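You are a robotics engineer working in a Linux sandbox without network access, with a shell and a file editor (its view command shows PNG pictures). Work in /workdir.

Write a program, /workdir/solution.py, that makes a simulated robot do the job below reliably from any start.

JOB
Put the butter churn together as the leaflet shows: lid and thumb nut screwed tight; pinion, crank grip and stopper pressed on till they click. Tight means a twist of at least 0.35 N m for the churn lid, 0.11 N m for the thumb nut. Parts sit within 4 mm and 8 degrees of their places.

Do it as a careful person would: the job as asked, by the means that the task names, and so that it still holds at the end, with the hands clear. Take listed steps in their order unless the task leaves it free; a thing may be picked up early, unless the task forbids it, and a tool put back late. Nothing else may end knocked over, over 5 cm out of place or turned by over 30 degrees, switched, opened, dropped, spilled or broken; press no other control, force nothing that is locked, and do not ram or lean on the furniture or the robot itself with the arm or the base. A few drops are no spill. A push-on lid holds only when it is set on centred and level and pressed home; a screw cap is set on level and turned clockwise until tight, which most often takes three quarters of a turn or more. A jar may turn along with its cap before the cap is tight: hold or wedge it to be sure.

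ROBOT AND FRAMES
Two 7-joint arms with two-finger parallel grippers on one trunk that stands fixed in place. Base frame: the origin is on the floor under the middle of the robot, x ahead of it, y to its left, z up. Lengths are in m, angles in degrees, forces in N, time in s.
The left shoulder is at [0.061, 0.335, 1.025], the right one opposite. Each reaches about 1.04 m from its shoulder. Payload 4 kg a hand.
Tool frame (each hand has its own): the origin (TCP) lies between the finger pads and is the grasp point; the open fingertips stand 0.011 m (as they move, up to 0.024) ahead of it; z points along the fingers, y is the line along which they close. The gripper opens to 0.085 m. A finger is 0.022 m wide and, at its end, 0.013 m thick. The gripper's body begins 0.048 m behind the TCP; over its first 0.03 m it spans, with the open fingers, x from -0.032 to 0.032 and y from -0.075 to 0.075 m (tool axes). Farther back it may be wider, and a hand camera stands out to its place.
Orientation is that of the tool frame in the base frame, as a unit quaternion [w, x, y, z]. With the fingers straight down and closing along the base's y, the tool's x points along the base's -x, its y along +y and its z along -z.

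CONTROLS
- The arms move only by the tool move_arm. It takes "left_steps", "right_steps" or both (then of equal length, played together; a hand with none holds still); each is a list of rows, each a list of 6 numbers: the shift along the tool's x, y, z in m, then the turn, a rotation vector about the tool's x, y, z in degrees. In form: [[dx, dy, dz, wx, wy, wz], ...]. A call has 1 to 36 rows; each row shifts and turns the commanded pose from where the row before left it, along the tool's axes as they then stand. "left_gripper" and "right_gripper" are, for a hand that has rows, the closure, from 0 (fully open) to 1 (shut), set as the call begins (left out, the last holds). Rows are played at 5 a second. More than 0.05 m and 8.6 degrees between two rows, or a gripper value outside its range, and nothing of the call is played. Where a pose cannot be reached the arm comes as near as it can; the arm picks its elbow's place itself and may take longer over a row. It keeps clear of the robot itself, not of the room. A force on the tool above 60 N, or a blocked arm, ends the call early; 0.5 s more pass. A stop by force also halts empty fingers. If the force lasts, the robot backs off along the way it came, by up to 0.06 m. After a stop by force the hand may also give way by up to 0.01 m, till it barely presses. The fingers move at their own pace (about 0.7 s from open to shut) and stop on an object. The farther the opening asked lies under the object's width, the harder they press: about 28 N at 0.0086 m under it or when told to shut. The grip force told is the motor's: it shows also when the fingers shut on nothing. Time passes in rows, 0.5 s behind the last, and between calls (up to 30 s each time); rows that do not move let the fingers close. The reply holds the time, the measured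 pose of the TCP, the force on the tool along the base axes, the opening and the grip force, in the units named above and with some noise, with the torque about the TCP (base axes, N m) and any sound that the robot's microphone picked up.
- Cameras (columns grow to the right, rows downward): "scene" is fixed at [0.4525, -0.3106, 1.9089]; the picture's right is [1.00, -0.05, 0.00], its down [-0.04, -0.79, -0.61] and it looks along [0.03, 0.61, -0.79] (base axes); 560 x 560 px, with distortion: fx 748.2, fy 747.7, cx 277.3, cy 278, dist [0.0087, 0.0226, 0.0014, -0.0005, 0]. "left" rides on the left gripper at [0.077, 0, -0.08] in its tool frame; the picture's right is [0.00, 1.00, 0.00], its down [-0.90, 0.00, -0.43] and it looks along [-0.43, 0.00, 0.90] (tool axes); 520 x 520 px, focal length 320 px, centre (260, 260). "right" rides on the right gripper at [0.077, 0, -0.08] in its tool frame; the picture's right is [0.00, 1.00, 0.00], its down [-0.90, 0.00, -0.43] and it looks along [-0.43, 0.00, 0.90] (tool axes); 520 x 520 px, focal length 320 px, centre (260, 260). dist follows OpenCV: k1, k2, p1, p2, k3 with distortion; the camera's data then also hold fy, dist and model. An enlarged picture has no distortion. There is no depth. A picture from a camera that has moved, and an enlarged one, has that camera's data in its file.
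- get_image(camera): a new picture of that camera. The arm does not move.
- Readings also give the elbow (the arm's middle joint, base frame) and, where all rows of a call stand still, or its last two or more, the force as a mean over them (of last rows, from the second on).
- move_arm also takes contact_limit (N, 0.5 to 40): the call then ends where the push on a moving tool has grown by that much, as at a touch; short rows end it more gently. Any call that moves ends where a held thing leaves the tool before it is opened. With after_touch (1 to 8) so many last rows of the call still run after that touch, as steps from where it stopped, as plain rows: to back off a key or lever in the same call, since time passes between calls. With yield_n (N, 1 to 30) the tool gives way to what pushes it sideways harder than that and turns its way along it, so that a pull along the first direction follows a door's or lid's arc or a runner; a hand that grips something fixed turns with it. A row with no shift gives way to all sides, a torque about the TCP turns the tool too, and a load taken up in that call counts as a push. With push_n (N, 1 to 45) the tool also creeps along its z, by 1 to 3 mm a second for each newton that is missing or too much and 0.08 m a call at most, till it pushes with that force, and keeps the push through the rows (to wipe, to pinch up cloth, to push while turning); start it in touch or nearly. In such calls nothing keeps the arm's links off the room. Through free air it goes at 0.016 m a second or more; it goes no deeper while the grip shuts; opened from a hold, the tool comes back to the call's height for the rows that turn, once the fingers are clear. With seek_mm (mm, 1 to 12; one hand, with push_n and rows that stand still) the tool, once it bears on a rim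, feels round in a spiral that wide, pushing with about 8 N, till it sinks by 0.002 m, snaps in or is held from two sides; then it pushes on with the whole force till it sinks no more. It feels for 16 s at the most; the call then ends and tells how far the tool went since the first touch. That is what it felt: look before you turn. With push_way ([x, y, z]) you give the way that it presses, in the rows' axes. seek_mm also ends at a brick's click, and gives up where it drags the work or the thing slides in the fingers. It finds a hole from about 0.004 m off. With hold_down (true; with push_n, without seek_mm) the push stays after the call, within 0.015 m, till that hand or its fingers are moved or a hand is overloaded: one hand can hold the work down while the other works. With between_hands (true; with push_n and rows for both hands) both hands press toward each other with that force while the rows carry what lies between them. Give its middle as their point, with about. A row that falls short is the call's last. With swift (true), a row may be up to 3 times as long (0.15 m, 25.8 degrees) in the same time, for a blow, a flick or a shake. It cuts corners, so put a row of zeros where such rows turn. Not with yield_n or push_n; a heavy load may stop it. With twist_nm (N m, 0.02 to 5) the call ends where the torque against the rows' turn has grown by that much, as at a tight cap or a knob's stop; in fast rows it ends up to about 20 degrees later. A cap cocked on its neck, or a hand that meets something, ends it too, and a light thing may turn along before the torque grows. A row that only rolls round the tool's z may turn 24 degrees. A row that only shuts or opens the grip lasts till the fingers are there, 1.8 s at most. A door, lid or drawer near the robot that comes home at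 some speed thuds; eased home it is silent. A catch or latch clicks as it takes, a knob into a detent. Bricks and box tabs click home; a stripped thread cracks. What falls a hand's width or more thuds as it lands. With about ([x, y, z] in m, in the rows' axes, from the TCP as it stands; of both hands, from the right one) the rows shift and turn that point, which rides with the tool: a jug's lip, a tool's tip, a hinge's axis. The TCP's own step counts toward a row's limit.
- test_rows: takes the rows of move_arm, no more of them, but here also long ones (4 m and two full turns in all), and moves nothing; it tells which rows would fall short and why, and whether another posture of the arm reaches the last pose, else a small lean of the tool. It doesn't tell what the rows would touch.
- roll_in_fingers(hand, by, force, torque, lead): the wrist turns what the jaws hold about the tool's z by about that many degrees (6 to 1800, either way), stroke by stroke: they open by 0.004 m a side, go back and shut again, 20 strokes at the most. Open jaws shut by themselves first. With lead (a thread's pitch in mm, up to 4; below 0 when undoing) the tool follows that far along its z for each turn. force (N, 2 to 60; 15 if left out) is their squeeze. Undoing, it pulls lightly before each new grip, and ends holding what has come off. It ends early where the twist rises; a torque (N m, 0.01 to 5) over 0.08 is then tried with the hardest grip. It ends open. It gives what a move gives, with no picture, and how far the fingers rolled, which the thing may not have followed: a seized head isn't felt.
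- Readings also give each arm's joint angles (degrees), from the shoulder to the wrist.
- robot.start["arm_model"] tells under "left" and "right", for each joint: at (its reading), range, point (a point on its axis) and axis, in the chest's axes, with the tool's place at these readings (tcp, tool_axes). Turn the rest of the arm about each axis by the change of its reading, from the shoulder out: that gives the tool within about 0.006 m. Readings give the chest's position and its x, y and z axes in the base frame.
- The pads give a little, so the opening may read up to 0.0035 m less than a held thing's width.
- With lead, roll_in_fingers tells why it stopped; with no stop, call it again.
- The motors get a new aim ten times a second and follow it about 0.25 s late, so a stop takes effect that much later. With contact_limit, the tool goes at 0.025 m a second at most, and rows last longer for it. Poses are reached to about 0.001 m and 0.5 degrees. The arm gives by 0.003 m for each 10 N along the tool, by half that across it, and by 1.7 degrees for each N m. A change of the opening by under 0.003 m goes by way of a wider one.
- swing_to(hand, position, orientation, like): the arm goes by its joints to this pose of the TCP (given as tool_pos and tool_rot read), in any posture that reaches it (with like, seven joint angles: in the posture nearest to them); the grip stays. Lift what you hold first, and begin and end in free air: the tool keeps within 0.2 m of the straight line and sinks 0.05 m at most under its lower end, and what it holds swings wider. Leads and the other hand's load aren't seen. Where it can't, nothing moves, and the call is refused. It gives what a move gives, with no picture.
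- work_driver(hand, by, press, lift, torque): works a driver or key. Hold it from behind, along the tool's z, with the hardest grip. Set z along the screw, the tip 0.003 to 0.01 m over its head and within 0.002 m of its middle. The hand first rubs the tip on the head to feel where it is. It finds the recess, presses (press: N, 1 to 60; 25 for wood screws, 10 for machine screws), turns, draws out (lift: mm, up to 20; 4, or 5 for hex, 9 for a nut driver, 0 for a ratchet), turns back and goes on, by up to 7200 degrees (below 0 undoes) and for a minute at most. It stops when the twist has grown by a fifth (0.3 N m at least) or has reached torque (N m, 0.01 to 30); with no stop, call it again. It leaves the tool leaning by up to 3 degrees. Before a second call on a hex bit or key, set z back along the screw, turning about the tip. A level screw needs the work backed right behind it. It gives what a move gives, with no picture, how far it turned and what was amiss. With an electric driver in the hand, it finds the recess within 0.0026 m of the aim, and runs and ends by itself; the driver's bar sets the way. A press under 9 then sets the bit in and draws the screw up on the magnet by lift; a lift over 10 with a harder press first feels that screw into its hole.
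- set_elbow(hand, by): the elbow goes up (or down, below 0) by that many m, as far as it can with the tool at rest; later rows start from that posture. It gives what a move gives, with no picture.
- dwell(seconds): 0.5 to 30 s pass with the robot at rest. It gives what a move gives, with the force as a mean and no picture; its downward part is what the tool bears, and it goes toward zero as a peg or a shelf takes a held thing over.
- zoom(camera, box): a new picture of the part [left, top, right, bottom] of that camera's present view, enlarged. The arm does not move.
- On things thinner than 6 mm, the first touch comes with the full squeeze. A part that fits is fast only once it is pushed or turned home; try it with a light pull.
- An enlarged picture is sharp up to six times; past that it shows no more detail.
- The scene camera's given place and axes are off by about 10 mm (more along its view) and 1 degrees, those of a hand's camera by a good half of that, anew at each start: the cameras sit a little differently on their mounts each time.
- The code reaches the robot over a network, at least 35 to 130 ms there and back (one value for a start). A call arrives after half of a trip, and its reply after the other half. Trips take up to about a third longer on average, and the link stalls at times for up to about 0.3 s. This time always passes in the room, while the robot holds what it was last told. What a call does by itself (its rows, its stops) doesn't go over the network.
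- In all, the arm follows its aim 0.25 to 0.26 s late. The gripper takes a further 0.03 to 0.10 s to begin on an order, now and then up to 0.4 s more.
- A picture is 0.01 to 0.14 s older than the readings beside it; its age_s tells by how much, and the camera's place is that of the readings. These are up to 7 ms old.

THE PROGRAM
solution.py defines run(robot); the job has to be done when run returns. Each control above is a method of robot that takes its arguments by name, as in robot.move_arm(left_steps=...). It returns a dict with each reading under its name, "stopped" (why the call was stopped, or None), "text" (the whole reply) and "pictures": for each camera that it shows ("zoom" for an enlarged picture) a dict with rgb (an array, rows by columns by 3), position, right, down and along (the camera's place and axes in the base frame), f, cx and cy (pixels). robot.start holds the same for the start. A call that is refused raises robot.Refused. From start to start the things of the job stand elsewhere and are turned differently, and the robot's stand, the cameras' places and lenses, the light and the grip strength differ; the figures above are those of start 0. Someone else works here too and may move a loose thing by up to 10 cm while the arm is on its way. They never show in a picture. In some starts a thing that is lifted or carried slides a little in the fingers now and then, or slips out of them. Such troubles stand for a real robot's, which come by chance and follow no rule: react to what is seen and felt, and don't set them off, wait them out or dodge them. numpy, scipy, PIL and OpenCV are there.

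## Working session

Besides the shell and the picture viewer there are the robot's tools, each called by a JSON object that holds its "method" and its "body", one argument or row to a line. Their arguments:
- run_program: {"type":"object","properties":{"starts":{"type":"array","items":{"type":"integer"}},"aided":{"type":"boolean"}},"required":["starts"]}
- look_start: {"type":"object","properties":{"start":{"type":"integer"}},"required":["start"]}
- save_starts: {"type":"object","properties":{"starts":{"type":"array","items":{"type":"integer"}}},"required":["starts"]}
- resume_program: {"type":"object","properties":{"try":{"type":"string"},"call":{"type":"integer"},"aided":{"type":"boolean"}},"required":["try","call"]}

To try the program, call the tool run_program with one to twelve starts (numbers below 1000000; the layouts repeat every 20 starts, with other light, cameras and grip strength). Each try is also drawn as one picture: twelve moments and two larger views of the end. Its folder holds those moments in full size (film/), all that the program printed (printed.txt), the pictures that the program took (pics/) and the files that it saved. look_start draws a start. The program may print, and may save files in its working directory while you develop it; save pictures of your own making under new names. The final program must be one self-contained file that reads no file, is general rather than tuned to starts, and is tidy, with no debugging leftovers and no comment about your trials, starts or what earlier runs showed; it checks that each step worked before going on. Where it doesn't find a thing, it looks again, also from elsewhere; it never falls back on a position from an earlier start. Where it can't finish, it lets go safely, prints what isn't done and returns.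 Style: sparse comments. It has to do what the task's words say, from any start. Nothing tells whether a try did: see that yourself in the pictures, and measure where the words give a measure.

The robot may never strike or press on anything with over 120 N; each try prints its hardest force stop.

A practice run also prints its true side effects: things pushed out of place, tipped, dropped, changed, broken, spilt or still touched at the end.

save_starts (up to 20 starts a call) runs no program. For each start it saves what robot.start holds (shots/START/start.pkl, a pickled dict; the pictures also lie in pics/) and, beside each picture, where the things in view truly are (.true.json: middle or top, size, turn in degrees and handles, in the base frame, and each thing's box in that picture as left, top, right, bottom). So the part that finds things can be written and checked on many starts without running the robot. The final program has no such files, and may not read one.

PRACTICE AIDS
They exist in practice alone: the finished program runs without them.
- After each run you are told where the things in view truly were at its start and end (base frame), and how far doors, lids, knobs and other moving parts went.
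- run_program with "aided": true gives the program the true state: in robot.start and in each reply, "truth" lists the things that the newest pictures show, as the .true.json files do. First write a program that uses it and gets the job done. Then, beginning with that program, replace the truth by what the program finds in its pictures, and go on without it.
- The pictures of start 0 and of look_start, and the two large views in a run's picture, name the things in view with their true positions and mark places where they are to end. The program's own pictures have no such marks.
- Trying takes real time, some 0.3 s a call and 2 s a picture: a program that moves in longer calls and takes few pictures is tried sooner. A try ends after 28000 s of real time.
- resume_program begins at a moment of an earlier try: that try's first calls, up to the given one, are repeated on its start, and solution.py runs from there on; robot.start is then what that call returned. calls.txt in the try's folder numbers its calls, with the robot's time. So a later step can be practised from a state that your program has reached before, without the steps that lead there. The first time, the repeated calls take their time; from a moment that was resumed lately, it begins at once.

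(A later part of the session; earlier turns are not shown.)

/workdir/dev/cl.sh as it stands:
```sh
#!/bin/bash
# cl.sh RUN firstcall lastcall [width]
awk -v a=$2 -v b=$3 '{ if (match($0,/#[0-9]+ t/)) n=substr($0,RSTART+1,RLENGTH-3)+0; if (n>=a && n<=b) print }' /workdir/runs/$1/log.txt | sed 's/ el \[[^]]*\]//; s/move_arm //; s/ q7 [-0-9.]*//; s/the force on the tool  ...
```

```bash
cd /workdir; cat dev/f_bench.py
```

```text
# --------------------------------------------------------------- the bench

GOOD, SURE, POOR = 0.42, 0.52, 0.35
SPARE = 0.022
LOOKOUTS = [Pose(p, pointing(yaw)) for p, yaw in (((0.40, 0.58, 1.08), 0), ((0.60, 0.36, 1.07), -20),
                                                  ((0.62, 0.40, 1.06), -135), ((0.44, 0.60, 1.08), -135))]
PARKED, CLEAR = Pose((0.28, -0.1, 1.15), pointing(0)), Pose((0.33, 0.42, 1.1), pointing(0))
CALIBRATION = [Pose(p, pointing(yaw, lean)) for p, yaw, lean in (
    ((0.42, 0.50, 1.00), -20, 15), ((0.42, 0.50, 0.98), -90, -22), ((0.42, 0.47, 1.00), -170, 0),
    ((0.52, 0.40, 0.98), -100, 0), ((0.38, 0.58, 1.06), -10, 0))]


def outline_of(points):
    return cv2.convexHull(np.float32(points)[:, :2].copy())


def depth_in(outline, point):
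    return cv2.pointPolygonTest(outline, (float(point[0]), float(point[1])), True)


def above(point, height, yaw=-20):
    """Fingers down, with the camera a little on the robot's side of `point`."""
    R = pointing(bearing(point - SHOULDER) + yaw)
    return within_reach(Pose((*point[:2], height), R).shifted(-0.02 * R[:, 0]))


class Bench:
    """Knows where things are, and moves the hand and what it holds among them."""

    def __init__(self, robot):
        self.robot = robot
        self.hand = Hand(robot, "left")
        self.table = 0.74
        self.at, self.last_seen, self.views = {}, {}, {}
        self.churn, self.fallen = ["jar"], set()
        self.first_places, self.mistaken, self.awkward, self.chosen = [], [], [], Pose()
        self.held, self.in_hand, self.grip_score, self.seated = None, None, 0.0, False

    def middle(self, name):
        return self.at[name](SHAPES[name].middle)

    def put(self, name, pose):
        """Note where a thing is; the churn moves as one, and the block with the dasher that stands in it."""
        if name in ("jar", "lid") and name in self.churn and name in self.at:
            move = pose @ self.at[name].inv()
            self.at.update({other: move @ self.at[other] for other in self.churn})
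        if name == "dasher" and pose.tilt < 6:
            self.at["block"] = Pose(pose.p).at_height(self.table)
        self.at[name] = pose

    def forget(self, name):
        self.last_seen[name] = self.middle(name)
        if name not in self.churn:
            del self.at[name]
            self.fallen.add(name)

    # ---- moving about

    def obstacles(self, *but):
        return np.vstack([np.zeros((1, 3))] + [pose(SHAPES[name].skin) for name, pose in self.at.items()
                                               if name not in but and name != self.held])

    def route(self, goal, opening):
        """Rise only as far as the things on the way ask: a load plumb, an empty hand along its axis."""
        here, points = self.hand.aim, self.obstacles()
        boxes = hand_boxes(max(opening or 0, self.hand.opening),
                           self.in_hand(SHAPES[self.held].skin) if self.held else None)
        floor = self.table + 0.012 + max([0.044] + [SHAPES[name].height for name in SHAPES if name not in self.at])
        points = points[points[:, 2] > floor - 0.02]

        def lifted(tool, z):
            return within_reach(tool.at_height(z) if self.held else backed(tool, z - tool.p[2]))

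        def free_height(tool, keep):
            z = tool.p[2] + max(floor - lowest(tool, boxes), 0 if keep else -1)
            while z < self.table + 0.45 and clearance(lifted(tool, z), boxes, points) < 0.02:
                z += 0.015
            return z

        def column(tool, z):
            return [lifted(tool, h) for h in np.arange(tool.p[2] + 0.05, z - 0.01, 0.05)]

        stops = [here, goal]
        if min(here.tilt, goal.tilt) < 155 and abs(swing_between(here, goal)) > 40:
            stops = [here, plumb(here), plumb(goal), goal]
        tools = [here] + [tool for a, b in zip(stops, stops[1:]) for tool in glide(a, b)]
        steps = np.arange(len(tools))
        heights = np.array([free_height(tool, not self.held or k in (0, steps[-1])) for k, tool in enumerate(tools)])
        heights = (heights - 0.045 * np.abs(steps[:, None] - steps)).max(axis=1)
        path = [lifted(tool, z) for tool, z in zip(tools, heights)]
        return column(here, heights[0]) + path[:1], path[1:] + column(goal, heights[-1])[::-1] + [goal]

    def travel(self, goal, opening=None):
        self.hand.lift_elbow(0.06)
        rise, onward = self.route(goal, opening)
        if rise[-1].p[2] < self.hand.aim.p[2] + 0.002:
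            rise = []
        if opening and rise:
            self.hand.go(*rise)
        self.hand.go(*([] if opening else rise), *onward, opening=opening)
        self.hand.lift_elbow(0.06)

    def sticks_out(self, tool):
        """Whether a leaning hand would put wrist or elbow near the other hand, or outside the space known to be free."""
        area, elbow = outline_of(self.first_places + [SHOULDER, PARKED.p]), elbow_of(tool, -tool.axis)
        return (min(depth_in(area, elbow), depth_in(area, wrist_of(tool))) < min(depth_in(area, tool.p), 0) - 0.05
                or np.linalg.norm((elbow - PARKED.p)[:2]) < 0.2)

    def merit(self, tool, opening, points):
        """How good a place this is for the hand: room about it, the camera on the robot's side, little lean."""
        turned, boxes = wrist_turn(tool), hand_boxes(opening)
        if not workable(tool) or tool.tilt < 170 and self.sticks_out(tool):
            return -np.inf
        near = points[np.linalg.norm(points - tool.p, axis=1) < 0.35]
        room = min(0.012, *(clearance(pose, boxes, near[near[:, 2] > lowest(pose, boxes)])
                            for pose in [tool] + way_out(tool, self.table + 0.24 - tool.p[2]))) / MM
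        failures = sum(int(np.linalg.norm(tool.R - other.R) < 0.5) + int(abs(tool.R[:, 1] @ other.R[:, 1]) > 0.95)
                       for other in self.awkward if np.linalg.norm(tool.p - other.p) < 0.02)
        return (room + 4 * min(room - 3, 0) + 10 * min(room, 0) - max(0, -70 - turned) / 25 - abs(turned + 40) / 200
                - (180 - tool.tilt) / 20 - 7 * failures)

    def choose(self, options, *but):
        """The best of the (cost, tool, opening, ...) options for the hand, which may touch the things `but`."""
        top, chosen, points = -np.inf, None, self.obstacles(*but)
        for cost, *option in sorted(options, key=lambda option: option[0]):
            if 12 - cost < top:
                break
            value = self.merit(*option[:2], points) - cost
            if value > top:
                top, chosen = value, option
        if chosen is None:
            raise GiveUp("the arm cannot get there")
        self.chosen = chosen[0]
        return chosen

    # ---- looking

    def things(self, view, but):
        return [(SHAPES[name], view.tool @ self.in_hand if name == self.held else pose)
                for name, pose in self.at.items() if name not in but]

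    def picture_of(self, name, pose=None, margin=0.035):
        pose = pose or self.at[name]
        view = self.hand.look(pose(SHAPES[name].middle), 2 * SHAPES[name].reach + margin)
        view.screen(view.screens + self.things(view, [name]))
        return view

    def sight(self, name):
        """Find a loose part afresh from close by."""
        view, shape, pose = self.picture_of(name), SHAPES[name], self.at[name]
        fit = locate(view, shape, [pose], 0.006, (2, 2, 2, 2, 2, 6), 10)
        if pose(shape.skin)[:, 2].min() < self.table + 0.012:
            afresh = identify(view, name, self.middle(name), self.table, name in self.fallen, ON_TABLE)
            if pose.tilt < 30 or fit.score < max(afresh.score - 0.08, GOOD):
                fit = afresh
        if fit.score < GOOD:
            self.mistaken.append((name, self.middle(name)))
            self.forget(name)
            raise Trouble("it is not where it was")
        self.put(name, fit.pose)

    def scan(self, lookout, names):
        """Whatever may be one of `names` in the view from there, as (likeness, name, pose, view)."""
        self.travel(lookout, None if self.held else WIDEST)
        wide = self.hand.look()
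        known = self.things(wide, names + self.churn * (names[0] in self.churn) + ["block"] * ("dasher" in names))
        for point, radius in blobs(wide, self.table, known):
            likely = [name for name in names if 0.4 < radius / (LOOKS[name][0] * MM) < 2]
            if not likely:
                continue
            view = self.hand.look(point, 0.1 + 3.5 * radius)
            view.screen(view.screens + known)
            for name in [name for name in likely if shows_hue(view, name)]:
                mounted = name == "lid" and name in self.churn
                fit = identify(view, name, view.on_plane(view.project(point), self.table + 0.1) if mounted else point,
                               self.table + LID_TIGHT * mounted, name in self.fallen and not mounted,
                               ON_TABLE if self.first_places else ROUGHLY, 0.9 * radius)
                middle = fit.pose(SHAPES[name].middle)
                doubts = sum(other == name and np.linalg.norm(middle - p) < 0.01 for other, p in self.mistaken)
                yield likeness(view, name, fit) - 0.05 * doubts, name, fit.pose, view

    def search(self, *names):
        """Look for things from one place after another, until each is surely recognised."""
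        lookouts, seen, found = LOOKOUTS, [], {}
        if names[0] in self.last_seen:
            point = self.last_seen[names[0]]
            lookouts = [above(point, self.table + 0.31)] + sorted(LOOKOUTS, key=lambda t: np.linalg.norm(t.p - point))
        for lookout in lookouts:
            unsure = [name for name in names if found.get(name, 0) < SURE]
            if not unsure:
                break
            seen += (entry for entry in self.scan(lookout, unsure) if entry[0] > POOR)
            found = {}
            for name in set(names) - set(self.churn):
                self.at.pop(name, None)
            for score, name, pose, view in sorted(seen, key=lambda entry: -entry[0]):
                middle = pose(SHAPES[name].middle)
                if name not in found and all(np.linalg.norm(middle - self.middle(other)) > 0.015 for other in found):
                    found[name], self.views[name] = score, view
                    self.put(name, pose)
        return [name for name in names if name not in found]

    def survey(self):
        missing = self.search("jar", *ORDER)
        missing = missing and self.search(*missing)
        if "jar" in missing:
            raise GiveUp("the jar is nowhere to be seen")
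        self.calibrate()
        self.first_places = [self.middle(name) for name in self.at]

    def calibrate(self):
        """Find out how the camera sits on the hand, from views of the small parts from several sides."""
        sights = []
        for tool in CALIBRATION:
            self.travel(tool)
            shown = [name for name in ("bush", "gear", "pinion", "nut", "stopper", "crank")
                     if name in self.at and self.hand.shows(self.at[name].p)]
            for name in shown[:3]:
                guess = resting(name, spin(self.at[name].yaw), self.middle(name), self.table)
                fit = locate(self.picture_of(name), SHAPES[name], [guess], 0.018, (3, 3, 3, 0, 0, 6), 8)
                if fit.score > GOOD:
                    sights.append((name, fit))
        if len(sights) < 4:
            raise GiveUp("too little is in view to measure the camera")
        for _ in range(2):
            self.hand.mount, self.table, places = solve_mount(sights, self.hand.mount)
            sights = [(name, refine([fit.matches[0][0]], SHAPES[name], Pose((*places[name], self.table), fit.pose.R),
                                    (2, 2, 0.01, 0, 0, 0), widths=(0.8, 0.4, 0.3))) for name, fit in sights]
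            sights = [(name, fit) for name, fit in sights if fit.matches]
        for name, view in self.views.items():
            view.pose = view.told @ self.hand.mount
            guess = resting(name, spin(self.at[name].yaw), self.middle(name), self.table)
            self.put(name, locate(view, SHAPES[name], [guess], 0.018, ON_TABLE).pose)

    def check_grip(self):
        """Measure how the held part sits in the fingers; it may have slid or swung between them."""
        name, shape = self.held, SHAPES[self.held]
        if self.hand.opening < 0.002:
            raise Lost("the fingers are empty")
        view = self.picture_of(name, self.load)
        axes, guess, spun = view.tool.R, view.tool @ self.in_hand, 4 if shape.period else 0
        fit = refine([view], shape, guess, (1.5, 1, 1, 0.7, 2, spun), axes)
        for swing, enough in ((30, self.grip_score - 0.08), (96, GOOD)):
            if fit.score < enough:
                starts = [slide(view, shape, guess.turned(turn(axes[:, 1], a), view.tool.p).shifted(axes[:, 2] * d),
                                0.012, axes) for a in range(-swing, swing + 1, 6) for d in np.arange(-0.004, 0.02, 0.004)]
                starts.sort(key=lambda start: -start.score)
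                fit = best([fit] + [refine([view], shape, start.pose, (4, 1, 4, 1, 5, spun), axes,
                                           (1.5, 1, 0.8, 0.4, 0.3)) for start in starts[:4]])
        self.grip_score = fit.score
        if fit.score > POOR:
            self.in_hand = view.tool.inv() @ fit.pose

    # ---- picking up and putting down

    @property
    def load(self):
        return self.hand.pose @ self.in_hand

    @property
    def skew(self):
        return angle_between(self.in_hand.axis, -UP)

    def tool_for(self, place):
        return place @ self.in_hand.inv()

    def well_held(self):
        part = PARTS[self.held]
        off = self.in_hand.inv()(UP * tip_reach(part.width)) - part.tips
        centred = np.hypot(*off[:2]) < part.offset + 0.2 * MM * self.skew and -0.0045 < off[2] < 0.007
        return self.skew < part.skew and (self.held == "dasher" or centred and self.grip_score > POOR)

    def upright_grasps(self, name):
        part, pose = PARTS[name], self.at[name]
        for yaw in (0, 180) if SHAPES[name].period == 360 else range(0, 360, 10):
            for lean in range(-32, 33, 8):
                R = pose.R @ pointing(yaw - pose.yaw * (SHAPES[name].period != 360), lean)
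                tips = pose(part.tips + UP * 0.009 * abs(np.sin(np.radians(lean))))
                cost = abs(lean - 0.5) / 2 + 10 * (abs(lean) > part.skew)
                yield cost, Pose(tips - R[:, 2] * tip_reach(part.width), R), part.width + SPARE

    def pinches(self, name, point, width, toward):
        """Ways to close on a point of a fallen part, with the hand leaning `toward` that bearing or away from it."""
        boxes, skin = hand_boxes(width), self.at[name](SHAPES[name].skin)
        for yaw in (0, 180):
            for lean in range(-48, 72, 4):
                R = turn(spin(toward)[:, 1], lean) @ pointing(toward + yaw)
                tool = Pose(self.at[name](point) + R[:, 2] * (0.008 - tip_reach(width)), R)
                tool = tool.raised(max(self.table + 0.0015 - lowest(tool, boxes[:2]), 0))
                if lowest(tool, boxes[2:]) > self.table + 0.003 and clearance(tool, boxes[4:], skin) > -MM:
                    yield lean, tool, width + SPARE

    def fallen_grasps(self, name):
        """The hand leans far toward the part's top, so as to lean the other way in standing it up.

        A part that lies against something may have to be taken by its ends and moved first."""
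        part, shape, pose = PARTS[name], SHAPES[name], self.at[name]
        for top in range(0, 360, 15) if pose.tilt > 170 else [bearing(pose.axis)]:
            for lean, *grasp in self.pinches(name, part.waist, part.waist_width, top):
                yield (72 - lean) / 2, *grasp
        if pose.tilt < 120 and shape.reach < 0.03:
            for lean, *grasp in self.pinches(name, shape.middle, shape.height, bearing(pose.axis) + 90):
                yield 55 + abs(lean) / 4, *grasp

    def take_hold(self, name):
        hand = self.hand
        for _ in range(3):
            upright = self.at[name].tilt < 30
            grasps = self.upright_grasps if upright else self.fallen_grasps
            grasp, opening = self.choose(grasps(name), name)
            self.travel(backed(grasp, 0.06 * -grasp.axis[2]), opening)
            self.sight(name)
            nearest = min((tool for _, tool, wide in grasps(name) if wide == opening),
                          key=lambda tool: np.linalg.norm(tool.R - grasp.R), default=Pose())
            if ((self.at[name].tilt < 30) == upright and np.linalg.norm(nearest.p - grasp.p) < 0.012
                    and np.linalg.norm(nearest.R - grasp.R) < 0.3):
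                break
        else:
            raise Trouble("it does not stay in place")
        hand.go(backed(nearest, 0.04 * -grasp.axis[2]), contact_limit=6)
        if hand.go(nearest, speed=0.005, contact_limit=6):
            raise Trouble("the fingers met something")
        self.close_on(name, opening - SPARE)

    def close_on(self, name, width):
        self.hand.set_fingers(0)
        if abs(self.hand.opening - width) > 0.004:
            self.hand.set_fingers(max(width, self.hand.opening) + 0.02)
            raise Trouble("the fingers missed it")
        self.held, self.in_hand, self.grip_score = name, self.hand.pose.inv() @ self.at[name], SURE + 0.1

    def pick(self, name):
        self.take_hold(name)
        self.hand.go(self.hand.aim.raised(0.03), speed=0.015)
        self.check_grip()

    def release(self, spare=0.012):
        if self.hand.read("ft_force")[2] > 3:
            self.hand.press(1)
        self.at[self.held] = self.load
        self.held, self.seated = None, False
        self.hand.set_fingers(self.hand.opening + spare)

    def lose(self):
        if self.held:
            self.at[self.held] = self.load
            self.forget(self.held)
            self.held, self.seated = None, False

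    def lower(self, *places, force=6):
        """Carry the held part through `places` until it is stopped."""
        return self.hand.go(*(self.tool_for(place) for place in places), speed=0.005, contact_limit=force)

    def free_spots(self):
        """Clear spots between the places where things stood at first, the best first."""
        area, points, here = outline_of(self.first_places), self.obstacles(), self.load.p
        radius = np.hypot(*(SHAPES[self.held].skin - SHAPES[self.held].middle)[:, :2].T).max()
        radius = SHAPES[self.held].reach if self.held == "dasher" else radius
        tall = np.minimum(0.4 * (points[:, 2] - self.table), 0.05)

        def worth(spot):
            room = (np.linalg.norm(points[:, :2] - spot[:2], axis=1) - tall).min() - radius
            return (3 * min(room, 0.015) + min(room, 0.06) + 0.6 * min(depth_in(area, spot), 0.05)
                    - 2 * max(abs(distance_out(spot) - 0.5) - 0.12, 0)
                    - 0.04 * np.linalg.norm((spot - here)[:2]))

        low, high = np.min(self.first_places, axis=0), np.max(self.first_places, axis=0)
        grid = [np.array([x, y, 0]) for x in np.arange(low[0], high[0], 0.02) for y in np.arange(low[1], high[1], 0.02)]
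        spots = []
        for spot in sorted([s for s in grid + self.first_places if depth_in(area, s) > -MM], key=worth, reverse=True):
            if all(np.linalg.norm((spot - other)[:2]) > 0.06 for other in spots):
                spots.append(spot)
        return [(100 * (worth(spots[0]) - worth(spot)), spot) for spot in spots[:8]]

    def hindrance(self, spot, top, points):
        """How hard it would be to lean toward the held part's top, once it lies there."""
        part = PARTS[self.held]
        waist = np.append(spot[:2], self.table + 0.025) + spin(top)[:, 0] * (part.waist - SHAPES[self.held].middle)[2]
        regrasps = [(lean, Pose(waist, turn(spin(top)[:, 1], lean) @ pointing(top))) for lean in (50, 38, 24)]
        return min(70, *(58 - lean - self.merit(tool, part.waist_width + SPARE, points) for lean, tool in regrasps))

    def places_on_table(self):
        """Upright if the hand can lean that far, else lying so that it can lean far in the next grasp."""
        name, part, shape = self.held, PARTS[self.held], SHAPES[self.held]
        boxes, opening, points = hand_boxes(self.hand.opening), self.hand.opening + 0.02, self.obstacles()
        hinge = hinge_between(-self.in_hand.R[2], UP)
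        tilts = [(tilt, tilt / 2) for tilt in range(0, part.rights + 1, 4)]
        if self.skew > 40:
            tilts += [(part.lying + more, 40 + more / 2) for more in (0, 6, 12, 18)] + [(180, 110)]
        if name == "dasher" and self.skew < part.skew:
            places = [self.at["block"] @ Pose(UP * BLOCK_FOOT, spin(yaw)) for yaw in range(0, 360, 15)]
            yield from ((0, self.tool_for(place), opening, place) for place in places)
        for spot_cost, spot in self.free_spots():
            for top in range(0, 360, 15):
                hindrance = self.hindrance(spot, top, points) if self.skew > 40 else 0
                for tilt, cost in tilts:
                    R = spin(top + 90 - bearing(hinge)) @ turn(hinge, tilt)
                    place = Pose((*(spot - R @ shape.middle)[:2], self.table - (shape.skin @ R[2]).min()), R)
                    drop = max(self.table + 0.002 - lowest(self.tool_for(place), boxes), 0)
                    if drop < 0.016:
                        cost += spot_cost + 1.5 * drop / MM + hindrance * (part.rights < tilt < 180)
                        yield cost, self.tool_for(place.raised(drop)), opening, place.raised(drop)

    def put_down(self):
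        name = self.held
        tool, _, place = self.choose(self.places_on_table())
        self.travel(tool.raised(0.04))
        self.lower(place.raised(-0.002), force=3)
        self.release(0.02)
        if place.tilt > 2 or self.grip_score < GOOD:
            self.fallen.add(name)
        upright = place.tilt < max(PARTS[name].rights, 0) + 1
        if not upright:
            self.awkward.append(tool)
        R = turn(hinge_between(place.axis, UP), place.tilt) @ place.R if upright else place.R
        self.at[name] = resting(name, R, place(SHAPES[name].middle), self.table)
```

```bash
cd /workdir; dev/cl.sh 039_start99 228 360 | cut -c1-230
```

```text
 #228 t524.2 {3, cl: 6} (660.1,181.4,828.8 yaw -50.2 tilt 0.1) F [0.0, -0.4, 0.2] Tz 0.03 w 0.0484
 #229 t527.0 {11, cl: 6} (659.3,181.4,787.9 yaw -50.2 tilt 0.1) F [-0.1, 0.0, 0.0] Tz 0.02 w 0.0484
 #230 t528.2 {1, gripper: 1.0} (659.4,181.4,787.9 yaw -50.2 tilt 0.1) F [-0.3, 0.7, 0.7] Tz -0.03 w 0.0263
 #231 t529.9 {5} (660.1,181.5,818.4 yaw -50.2 tilt 0.2) F [0.6, 1.1, -0.5] Tz -0.02 w 0.0263
 grip grip s=0.60 skew 0.2 (-1.2,0.1,-47.6 yaw 50.2 tilt 0.2) True
> set_on grip
 #233 t535.0 {21} (596.2,497.3,1025.7 yaw -27.3 tilt 1.5) F [-1.0, -0.1, 0.2] Tz 0.0 w 0.0263
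 locate lid Fit(551.0,523.4,853.7 yaw -56.1 tilt 0.0) s=0.70
 #235 t537.7 {8} (653.7,416.3,1026.6 yaw -27.2 tilt 1.3) F [0.3, 0.2, -0.4] Tz 0.02 w 0.0263
 locate crank Fit(570.6,493.1,919.7 yaw -56.7 tilt 1.5) s=0.65
 grip grip s=0.62 skew 0.3 (-1.2,0.0,-47.8 yaw 50.2 tilt 0.3) True
 #238 t539.7 {5} (605.5,441.4,1032.4 yaw -26.7 tilt 1.4) F [0.0, 0.1, 1.1] Tz 0.0 w 0.0263
 grip grip s=0.62 skew 0.3 (-1.2,0.0,-47.8 yaw 50.2 tilt 0.3) True
 #240 t542.0 {8, cl: 6} (605.9,440.7,1003.8 yaw -26.7 tilt 1.3) F [1.2, -0.3, 0.6] Tz 0.01 w 0.0263
 > slide_on (603.7,442.7,930.2 yaw 23.3 tilt 1.5) (604.0,442.3,950.1 yaw 23.3 tilt 1.5)
  #241 t544.5 {9, cl: 6} (604.8,441.2,977.1 yaw -26.7 tilt 1.5) F [-1.6, 1.6, 2.5] Tz -0.01 w 0.0263
  #242 t546.1 {5, push_n: 7.0} (605.7,440.7,975.3 yaw -26.7 tilt 1.4) F [-1.7, 1.4, 6.7] Tz 0.02 w 0.0263
 < slide_on True 
> fasten grip
 #243 t547.7 {5, push_n: 7.0} (605.8,440.5,975.2 yaw -26.7 tilt 1.4) F [-2.1, 0.2, 6.9] Tz 0.02 w 0.0263
 #244 t549.3 {5, push_n: 12.0} (606.5,439.6,974.7 yaw -26.7 tilt 1.4) F [-0.4, -0.6, 12.5] Tz 0.05 w 0.0263
 #245 t550.9 {5, push_n: 18.0} (608.1,438.8,972.5 yaw -26.8 tilt 1.3) F [0.6, -1.3, 16.7] Tz 0.03 w 0.0263
 #246 t552.6 {5, push_n: 1.0} (605.3,441.2,974.4 yaw -26.7 tilt 1.2) F [-1.4, 2.1, 2.4] Tz -0.05 w 0.0263
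 #247 t553.6 {1, gripper: 0.549} (605.6,441.0,973.5 yaw -26.7 tilt 1.2) F [0.0, -0.5, 0.0] Tz -0.01 w 0.0382
 #248 t555.4 {6} (606.5,439.6,1034.7 yaw -26.7 tilt 1.2) F [-0.8, -0.2, -0.2] Tz -0.02 w 0.0382
 locate grip Fit(604.3,442.8,929.9 yaw 24.3 tilt 1.6) s=0.64
 TRUTH churn jar [0.536, 0.545, 0.802] -57.0 tilt 0 [0.74, 0.865]
 TRUTH churn crank [0.588, 0.467, 0.934] -56.0 tilt 2 [0.916, 0.951]
 TRUTH crank grip [0.605, 0.442, 0.951] 40.0 tilt 2 [0.928, 0.973]
! fasten Trouble('it does not click')
> fasten grip
 #250 t557.7 {7, gripper: 0.435} (607.6,440.4,1037.4 yaw -50.1 tilt 1.6) F [0.1, -0.4, 0.0] Tz 0.01 w 0.0482
 locate grip Fit(604.7,443.4,928.6 yaw 24.6 tilt 3.1) s=0.68
 AT grip (604.7,443.4,928.6 yaw 24.6 tilt 3.1) mid [0.6056 0.4426 0.9506]
 TRUTH crank grip [0.605, 0.442, 0.951] 40.0 tilt 2 [0.928, 0.973]
 #252 t559.7 {3, cl: 6} (607.9,439.9,1016.2 yaw -50.1 tilt 3.3) F [0.4, -0.5, -1.0] Tz 0.02 w 0.0482
 #253 t562.5 {11, cl: 6} (606.4,441.6,976.3 yaw -50.1 tilt 3.2) F [-0.2, 0.2, 0.3] Tz -0.02 w 0.0482
 #254 t563.7 {1, gripper: 1.0} (606.3,441.6,976.5 yaw -50.1 tilt 3.3) F [0.2, -0.1, 0.2] Tz 0.02 w 0.0259
 #255 t565.3 {5, push_n: 7.0} (606.8,441.2,975.4 yaw -50.1 tilt 3.2) F [-0.8, -0.5, 6.6] Tz 0.07 w 0.0259
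 #256 t567.0 {5, push_n: 12.0} (607.5,441.1,974.6 yaw -50.1 tilt 3.0) F [0.3, -0.2, 11.2] Tz 0.01 w 0.0259
 #257 t568.5 {5, push_n: 18.0} (607.8,440.6,972.3 yaw -50.0 tilt 2.8) F [0.8, -1.1, 16.1] Tz 0.04 w 0.0259
 #258 t570.2 {5, push_n: 1.0} (606.7,441.2,973.7 yaw -50.2 tilt 3.1) F [0.9, 0.0, 2.8] Tz -0.02 w 0.0259
 #259 t571.2 {1, gripper: 0.554} (606.5,441.5,973.0 yaw -50.2 tilt 3.1) F [0.8, 1.0, -0.1] Tz 0.0 w 0.0383
 #260 t573.0 {6} (608.6,439.4,1033.6 yaw -50.1 tilt 3.1) F [-0.8, 0.3, 0.5] Tz -0.05 w 0.0383
 locate grip Fit(605.5,443.9,929.8 yaw 24.8 tilt 1.7) s=0.63
 TRUTH churn jar [0.536, 0.545, 0.802] -57.0 tilt 0 [0.74, 0.865]
 TRUTH churn crank [0.588, 0.468, 0.934] -55.0 tilt 2 [0.916, 0.951]
 TRUTH crank grip [0.605, 0.442, 0.951] 40.0 tilt 2 [0.928, 0.973]
! fasten Trouble('it does not click')
> fasten grip
 #262 t575.8 {9, gripper: 0.435} (607.8,441.5,1037.7 yaw -80.3 tilt 2.1) F [0.0, 0.2, -0.8] Tz 0.01 w 0.0482
 locate grip Fit(605.7,444.0,928.4 yaw 24.6 tilt 2.8) s=0.69
 AT grip (605.7,444.0,928.4 yaw 24.6 tilt 2.8) mid [0.6064 0.4432 0.9504]
 TRUTH crank grip [0.605, 0.442, 0.951] 40.0 tilt 2 [0.928, 0.973]
 #264 t577.8 {3, cl: 6} (607.9,440.3,1016.5 yaw -80.2 tilt 2.9) F [0.4, -0.5, -0.4] Tz 0.0 w 0.0482
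 #265 t580.6 {11, cl: 6} (606.5,442.0,975.7 yaw -80.2 tilt 2.9) F [0.2, -0.5, 0.7] Tz 0.03 w 0.0482
 #266 t582.1 {1, gripper: 1.0} (606.5,442.0,975.6 yaw -80.2 tilt 2.9) F [0.7, -0.1, 0.4] Tz 0.03 w 0.0254
 #267 t583.7 {5, push_n: 7.0} (606.8,441.6,974.4 yaw -80.2 tilt 3.0) F [-0.8, 0.1, 7.6] Tz 0.03 w 0.0254
 #268 t585.3 {5, push_n: 12.0} (607.3,441.4,973.8 yaw -80.2 tilt 2.9) F [-0.1, -1.0, 11.2] Tz 0.05 w 0.0254
 #269 t586.9 {5, push_n: 18.0} (608.3,441.0,971.8 yaw -80.4 tilt 2.7) F [0.8, -2.0, 16.6] Tz 0.01 w 0.0254
 #270 t588.5 {5, push_n: 1.0} (606.9,442.0,973.5 yaw -80.3 tilt 2.8) F [1.2, 0.6, 3.2] Tz -0.01 w 0.0254
 #271 t589.5 {1, gripper: 0.56} (606.9,441.8,972.2 yaw -80.3 tilt 3.0) F [0.8, -0.3, 0.5] Tz 0.02 w 0.0367
 #272 t591.5 {6} (607.7,439.0,1032.5 yaw -80.3 tilt 3.1) F [0.1, 0.3, 0.4] Tz 0.0 w 0.0367
 locate grip Fit(606.5,444.1,929.6 yaw 25.0 tilt 1.7) s=0.65
 TRUTH churn jar [0.536, 0.545, 0.802] -57.0 tilt 0 [0.74, 0.865]
 TRUTH churn crank [0.588, 0.468, 0.934] -54.0 tilt 2 [0.916, 0.951]
 TRUTH crank grip [0.606, 0.443, 0.951] 41.0 tilt 2 [0.928, 0.973]
! fasten Trouble('it does not click')
> fasten grip
 #274 t594.2 {9, gripper: 0.435} (608.1,441.5,1037.2 yaw -110.0 tilt 1.9) F [-0.7, 0.2, -0.4] Tz 0.0 w 0.0484
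 locate grip Fit(606.7,444.0,928.4 yaw 24.9 tilt 2.1) s=0.71
 AT grip (606.7,444.0,928.4 yaw 24.9 tilt 2.1) mid [0.6071 0.4434 0.9504]
 TRUTH crank grip [0.606, 0.443, 0.951] 41.0 tilt 2 [0.928, 0.973]
 #276 t596.1 {3, cl: 6} (608.3,441.7,1015.1 yaw -109.9 tilt 1.8) F [0.4, 0.6, -0.4] Tz -0.02 w 0.0484
 #277 t598.8 {10, cl: 6} (607.5,442.4,975.9 yaw -109.9 tilt 2.4) F [0.1, -0.7, 0.4] Tz 0.02 w 0.0484
 #278 t600.0 {1, gripper: 1.0} (607.4,442.7,976.3 yaw -109.9 tilt 2.4) F [-0.7, 1.2, -0.6] Tz 0.0 w 0.0259
 #279 t601.5 {5, push_n: 7.0} (608.0,442.6,975.4 yaw -109.9 tilt 2.6) F [-1.1, -0.3, 7.6] Tz 0.03 w 0.0259
 #280 t603.1 {5, push_n: 12.0} (608.5,442.7,974.6 yaw -109.9 tilt 2.5) F [-0.7, 0.4, 11.0] Tz 0.03 w 0.0262
 #281 t604.8 {5, push_n: 18.0} (609.6,441.7,971.7 yaw -109.9 tilt 2.3) F [0.1, -0.1, 14.1] Tz 0.04 w 0.0262
 #282 t606.4 {5, push_n: 1.0} (608.1,443.0,972.7 yaw -110.0 tilt 2.3) F [0.1, 2.0, 2.6] Tz -0.03 w 0.0256
 #283 t607.4 {1, gripper: 0.558} (607.8,443.0,971.7 yaw -110.0 tilt 2.3) F [-0.1, 0.2, -0.4] Tz -0.01 w 0.0385
 #284 t609.2 {6} (607.0,441.8,1032.2 yaw -110.0 tilt 2.3) F [0.2, 0.6, -0.8] Tz 0.01 w 0.0385
 #285 t610.2 {2} (607.0,441.7,1031.9 yaw -110.0 tilt 2.3) F [-0.1, -0.7, -0.3] Tz 0.02 w 0.0385
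 locate grip Fit(607.9,444.5,929.4 yaw 25.5 tilt 1.7) s=0.66
 TRUTH churn jar [0.536, 0.545, 0.802] -57.0 tilt 0 [0.74, 0.865]
 TRUTH churn crank [0.589, 0.468, 0.934] -54.0 tilt 2 [0.916, 0.951]
 TRUTH crank grip [0.607, 0.443, 0.951] 40.0 tilt 2 [0.928, 0.973]
! fasten Trouble('it does not click')
> fasten grip
 #287 t613.0 {9, gripper: 0.435} (610.3,442.3,1036.8 yaw -139.8 tilt 1.4) F [-0.2, 0.2, -0.4] Tz 0.01 w 0.0484
 locate grip Fit(608.1,444.2,928.5 yaw 25.4 tilt 2.0) s=0.74
 AT grip (608.1,444.2,928.5 yaw 25.4 tilt 2.0) mid [0.6085 0.4436 0.9505]
 TRUTH crank grip [0.607, 0.443, 0.951] 40.0 tilt 2 [0.928, 0.973]
 #289 t614.9 {3, cl: 6} (610.2,441.2,1016.0 yaw -139.8 tilt 1.9) F [-1.2, 0.0, -0.3] Tz 0.02 w 0.0484
 #290 t617.7 {11, cl: 6} (610.0,442.6,976.7 yaw -140.3 tilt 2.0) F [0.3, 0.7, -0.1] Tz 0.04 w 0.0484
 #291 t619.0 {1, gripper: 1.0} (609.4,443.1,976.7 yaw -140.3 tilt 2.0) F [-1.1, 2.7, 0.1] Tz -0.03 w 0.0259
 #292 t620.6 {5, push_n: 7.0} (610.3,442.0,975.7 yaw -140.2 tilt 2.3) F [-0.6, 1.3, 6.9] Tz 0.03 w 0.0259
 #293 t622.2 {5, push_n: 12.0} (610.6,441.4,975.2 yaw -140.3 tilt 2.2) F [-1.9, 0.6, 11.6] Tz 0.02 w 0.0259
 #294 t623.8 {5, push_n: 18.0} (611.9,440.7,972.6 yaw -140.4 tilt 2.1) F [0.2, -0.7, 17.6] Tz -0.03 w 0.0266
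 #295 t625.5 {5, push_n: 1.0} (609.9,442.4,973.8 yaw -140.2 tilt 2.1) F [0.6, 2.0, 2.5] Tz -0.05 w 0.026
 #296 t626.5 {1, gripper: 0.553} (609.9,442.4,972.9 yaw -140.4 tilt 2.0) F [0.4, -0.3, -0.5] Tz 0.0 w 0.0386
 #297 t628.3 {6} (611.5,441.0,1034.0 yaw -140.3 tilt 2.1) F [0.2, 0.1, 0.4] Tz -0.05 w 0.0386
 locate grip Fit(608.7,444.5,929.6 yaw 25.8 tilt 1.6) s=0.67
 TRUTH churn jar [0.536, 0.545, 0.802] -57.0 tilt 0 [0.74, 0.865]
 TRUTH churn crank [0.589, 0.468, 0.934] -53.0 tilt 2 [0.916, 0.951]
 TRUTH crank grip [0.607, 0.444, 0.951] 41.0 tilt 2 [0.928, 0.973]
! fasten Trouble('it does not click')
> fasten grip
 #299 t631.1 {9, gripper: 0.435} (610.7,441.9,1037.5 yaw -169.9 tilt 1.6) F [0.4, 0.2, -0.2] Tz 0.0 w 0.0484
 locate grip Fit(608.3,444.2,927.9 yaw 26.0 tilt 2.0) s=0.74
 AT grip (608.3,444.2,927.9 yaw 26.0 tilt 2.0) mid [0.6086 0.4435 0.9499]
 TRUTH crank grip [0.607, 0.444, 0.951] 41.0 tilt 2 [0.928, 0.973]
 #301 t633.0 {3, cl: 6} (609.3,441.8,1015.3 yaw -169.9 tilt 2.2) F [0.4, 0.6, 0.5] Tz -0.03 w 0.0484
 #302 t635.6 {10, cl: 6} (608.6,442.9,974.8 yaw -169.9 tilt 2.0) F [-0.7, -0.5, -0.1] Tz -0.02 w 0.0484
 #303 t636.9 {1, gripper: 1.0} (608.6,442.9,975.1 yaw -169.9 tilt 2.0) F [-0.1, 0.3, 0.3] Tz -0.02 w 0.0255
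 #304 t638.5 {5, push_n: 7.0} (609.2,442.8,974.2 yaw -169.9 tilt 2.2) F [0.1, -0.5, 6.4] Tz -0.02 w 0.0255
 #305 t640.1 {5, push_n: 12.0} (610.4,442.7,973.0 yaw -169.8 tilt 2.2) F [-1.7, -0.8, 11.0] Tz 0.03 w 0.0255
 #306 t641.7 {5, push_n: 18.0} (611.0,442.3,971.5 yaw -170.0 tilt 2.3) F [0.8, -1.1, 17.2] Tz -0.01 w 0.0255
 #307 t643.3 {5, push_n: 1.0} (609.6,442.8,973.1 yaw -170.0 tilt 1.8) F [-0.1, 0.1, 2.6] Tz -0.01 w 0.0255
 #308 t644.3 {1, gripper: 0.559} (608.4,442.6,972.1 yaw -170.0 tilt 2.0) F [0.4, -0.1, 0.1] Tz 0.01 w 0.0385
 #309 t646.1 {6} (607.8,441.0,1031.3 yaw -170.0 tilt 2.2) F [-0.1, 0.2, 0.4] Tz 0.0 w 0.0385
 locate grip Fit(609.4,444.4,929.8 yaw 25.9 tilt 1.5) s=0.66
 TRUTH churn jar [0.536, 0.545, 0.802] -57.0 tilt 0 [0.74, 0.865]
 TRUTH churn crank [0.589, 0.468, 0.934] -53.0 tilt 2 [0.916, 0.951]
 TRUTH crank grip [0.607, 0.444, 0.951] 42.0 tilt 2 [0.928, 0.973]
! fasten Trouble('it does not click')
> fasten grip
 #311 t649.0 {9, gripper: 0.435} (610.8,442.1,1035.8 yaw 160.0 tilt 1.8) F [-0.2, 0.2, -0.6] Tz -0.02 w 0.0486
 locate grip Fit(608.6,444.0,928.0 yaw 25.6 tilt 1.9) s=0.76
 AT grip (608.6,444.0,928.0 yaw 25.6 tilt 1.9) mid [0.6088 0.4433 0.95  ]
 TRUTH crank grip [0.607, 0.444, 0.951] 42.0 tilt 2 [0.928, 0.973]
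 #313 t651.0 {3, cl: 6} (608.5,441.5,1015.4 yaw 160.0 tilt 1.6) F [0.9, -0.6, -0.1] Tz -0.01 w 0.0486
 #314 t653.6 {10, cl: 6} (608.4,442.3,975.1 yaw 160.0 tilt 1.6) F [-0.2, -0.4, -1.0] Tz 0.02 w 0.0486
 #315 t654.8 {1, gripper: 1.0} (608.3,442.7,975.6 yaw 160.0 tilt 1.9) F [-0.3, -0.6, -0.6] Tz 0.06 w 0.0255
 #316 t656.4 {5, push_n: 7.0} (609.2,442.4,974.6 yaw 160.1 tilt 2.1) F [-0.8, -0.8, 6.8] Tz 0.06 w 0.0255
 #317 t658.0 {5, push_n: 12.0} (610.1,442.5,973.9 yaw 160.0 tilt 2.0) F [0.2, -1.0, 10.8] Tz 0.03 w 0.0255
 #318 t659.6 {5, push_n: 18.0} (611.1,442.3,972.3 yaw 160.0 tilt 2.2) F [0.4, -1.8, 16.0] Tz 0.03 w 0.0255
 #319 t661.3 {5, push_n: 1.0} (609.4,442.6,973.9 yaw 160.0 tilt 2.0) F [1.8, 0.7, 2.9] Tz -0.05 w 0.0255
 #320 t662.2 {1, gripper: 0.559} (608.5,442.4,972.5 yaw 160.0 tilt 2.1) F [0.5, -0.7, 0.8] Tz -0.02 w 0.0373
 #321 t664.1 {6} (608.2,441.4,1032.3 yaw 160.0 tilt 2.1) F [0.5, -0.3, 0.5] Tz -0.02 w 0.0373
 locate grip Fit(609.6,443.7,929.8 yaw 25.5 tilt 1.5) s=0.68
 TRUTH churn jar [0.536, 0.545, 0.802] -57.0 tilt 0 [0.74, 0.865]
 TRUTH churn crank [0.589, 0.468, 0.934] -52.0 tilt 2 [0.916, 0.951]
 TRUTH crank grip [0.607, 0.444, 0.951] 40.0 tilt 2 [0.928, 0.973]
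! fasten Trouble('it does not click')
> fasten grip
 #323 t670.2 {25, gripper: 0.435} (611.4,441.4,1036.0 yaw -50.1 tilt 1.5) F [1.1, -0.2, -0.7] Tz 0.01 w 0.0485
 locate grip Fit(607.8,445.2,928.1 yaw 25.5 tilt 2.9) s=0.66
 AT grip (607.8,445.2,928.1 yaw 25.5 tilt 2.9) mid [0.6083 0.4442 0.9501]
 TRUTH crank grip [0.607, 0.444, 0.951] 40.0 tilt 2 [0.928, 0.973]
 #325 t672.2 {3, cl: 6} (609.7,441.3,1015.6 yaw -49.9 tilt 2.7) F [0.3, 0.5, -0.8] Tz 0.01 w 0.0485
 #326 t675.0 {11, cl: 6} (608.2,442.8,975.4 yaw -49.9 tilt 2.7) F [0.7, -0.2, -0.6] Tz -0.01 w 0.0485
 #327 t676.2 {1, gripper: 1.0} (608.7,442.9,975.5 yaw -50.0 tilt 2.7) F [-0.4, 0.0, -0.1] Tz -0.01 w 0.0262
 #328 t677.8 {5, push_n: 7.0} (609.5,442.6,974.4 yaw -50.0 tilt 2.8) F [-0.3, -2.6, 6.2] Tz 0.05 w 0.0262
 #329 t679.4 {5, push_n: 12.0} (609.9,442.4,973.8 yaw -50.0 tilt 2.6) F [0.7, -1.7, 11.5] Tz 0.02 w 0.0262
 #330 t681.0 {5, push_n: 18.0} (610.5,442.4,972.0 yaw -50.1 tilt 2.4) F [0.9, -1.8, 16.3] Tz -0.03 w 0.0262
 #331 t682.6 {5, push_n: 1.0} (609.6,443.1,973.4 yaw -50.0 tilt 2.5) F [1.6, -1.0, 2.8] Tz -0.04 w 0.0262
 #332 t683.7 {1, gripper: 0.551} (608.6,442.6,972.2 yaw -50.0 tilt 2.9) F [0.0, -0.6, 0.3] Tz 0.0 w 0.0384
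 #333 t685.5 {6} (609.0,440.3,1031.9 yaw -50.0 tilt 3.0) F [0.3, 0.0, 0.2] Tz 0.03 w 0.0384
 locate grip Fit(608.1,445.8,929.7 yaw 26.1 tilt 1.7) s=0.62
 TRUTH churn jar [0.536, 0.545, 0.802] -57.0 tilt 0 [0.74, 0.865]
 TRUTH churn crank [0.589, 0.469, 0.934] -52.0 tilt 2 [0.916, 0.951]
 TRUTH crank grip [0.608, 0.445, 0.951] 41.0 tilt 2 [0.928, 0.973]
! fasten Trouble('it does not click')
> fasten grip
 #335 t688.2 {9, gripper: 0.435} (610.0,443.1,1037.1 yaw -79.8 tilt 2.0) F [-0.5, 0.2, -0.2] Tz -0.05 w 0.048
 locate grip Fit(608.5,445.7,928.3 yaw 26.0 tilt 2.6) s=0.70
 AT grip (608.5,445.7,928.3 yaw 26.0 tilt 2.6) mid [0.6092 0.445  0.9503]
 TRUTH crank grip [0.608, 0.445, 0.951] 41.0 tilt 2 [0.928, 0.973]
 #337 t690.2 {3, cl: 6} (610.4,442.6,1015.9 yaw -80.1 tilt 2.9) F [0.0, 0.6, 1.0] Tz -0.01 w 0.048
 #338 t693.0 {11, cl: 6} (609.1,444.5,975.9 yaw -80.1 tilt 2.9) F [0.0, 0.1, -1.4] Tz 0.0 w 0.048
 #339 t694.2 {1, gripper: 1.0} (609.1,444.5,976.0 yaw -80.1 tilt 2.9) F [-0.4, 0.5, 0.1] Tz 0.03 w 0.0257
 #340 t695.8 {5, push_n: 7.0} (609.8,443.8,975.2 yaw -80.0 tilt 2.9) F [-0.7, -0.3, 6.7] Tz 0.07 w 0.0257
 #341 t697.4 {5, push_n: 12.0} (610.0,444.2,974.3 yaw -80.1 tilt 2.6) F [1.1, -0.6, 11.3] Tz 0.01 w 0.0257
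 #342 t699.0 {5, push_n: 18.0} (610.7,443.9,973.3 yaw -80.1 tilt 2.5) F [0.4, -0.8, 17.0] Tz 0.01 w 0.0257
 #343 t700.6 {5, push_n: 1.0} (609.9,444.5,974.7 yaw -80.1 tilt 2.6) F [0.8, -0.1, 1.4] Tz 0.01 w 0.0257
 #344 t701.7 {1, gripper: 0.556} (608.8,444.3,973.4 yaw -80.1 tilt 2.9) F [-0.3, -0.4, -0.5] Tz 0.01 w 0.0386
 #345 t703.5 {6} (610.4,442.7,1033.9 yaw -80.2 tilt 3.1) F [-0.2, -0.1, 0.9] Tz -0.02 w 0.0386
 locate grip Fit(609.6,446.9,929.6 yaw 26.3 tilt 1.7) s=0.63
 TRUTH churn jar [0.536, 0.545, 0.802] -57.0 tilt 0 [0.74, 0.865]
 TRUTH churn crank [0.59, 0.469, 0.934] -51.0 tilt 2 [0.916, 0.951]
 TRUTH crank grip [0.609, 0.445, 0.951] 42.0 tilt 2 [0.928, 0.973]
! fasten Trouble('it does not click')
> pick grip
 #347 t706.4 {9, gripper: 0.435} (610.9,445.1,1037.3 yaw -109.8 tilt 1.9) F [-0.2, 0.5, 0.6] Tz -0.01 w 0.0485
 locate grip Fit(609.9,446.3,928.4 yaw 26.4 tilt 2.1) s=0.71
 AT grip (609.9,446.3,928.4 yaw 26.4 tilt 2.1) mid [0.6103 0.4457 0.9504]
 TRUTH crank grip [0.609, 0.445, 0.951] 42.0 tilt 2 [0.928, 0.973]
 #349 t708.3 {3, cl: 6} (611.4,444.2,1015.3 yaw -109.8 tilt 2.1) F [-0.6, 0.5, 0.9] Tz 0.01 w 0.0485
 #350 t711.0 {10, cl: 6} (610.7,445.2,975.6 yaw -109.8 tilt 2.1) F [-0.7, -0.2, 0.1] Tz 0.04 w 0.0485
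 #351 t712.3 {1, gripper: 1.0} (610.5,445.5,975.9 yaw -109.8 tilt 2.1) F [-0.3, 0.9, -0.5] Tz -0.02 w 0.0259
 #352 t714.0 {5} (610.6,445.3,1006.1 yaw -109.8 tilt 2.1) F [1.1, -0.5, -0.6] Tz 0.01 w 0.0259 heard: pop
 grip grip s=0.64 skew 1.6 (0.4,0.4,-47.7 yaw 136.2 tilt 1.6) True
> set_on grip
 #354 t719.7 {24} (607.1,518.1,1026.3 yaw -3.2 tilt 2.7) F [0.2, 1.1, 0.0] Tz -0.03 w 0.0259
 locate lid Fit(551.3,522.5,853.7 yaw -55.3 tilt 0.0) s=0.73
 #356 t722.6 {9} (663.1,438.3,1026.1 yaw -2.7 tilt 2.8) F [0.3, -0.8, -0.3] Tz 0.0 w 0.0259
 locate crank Fit(570.8,491.8,919.7 yaw -50.5 tilt 1.6) s=0.54
 grip grip s=0.66 skew 1.8 (0.2,0.3,-47.3 yaw 136.2 tilt 1.8) True
 #359 t725.1 {6} (611.5,443.4,1032.3 yaw 3.3 tilt 2.5) F [0.0, -0.1, -0.4] Tz 0.01 w 0.0259
 grip grip s=0.67 skew 2.0 (0.1,0.4,-47.2 yaw 136.2 tilt 2.0) True
```

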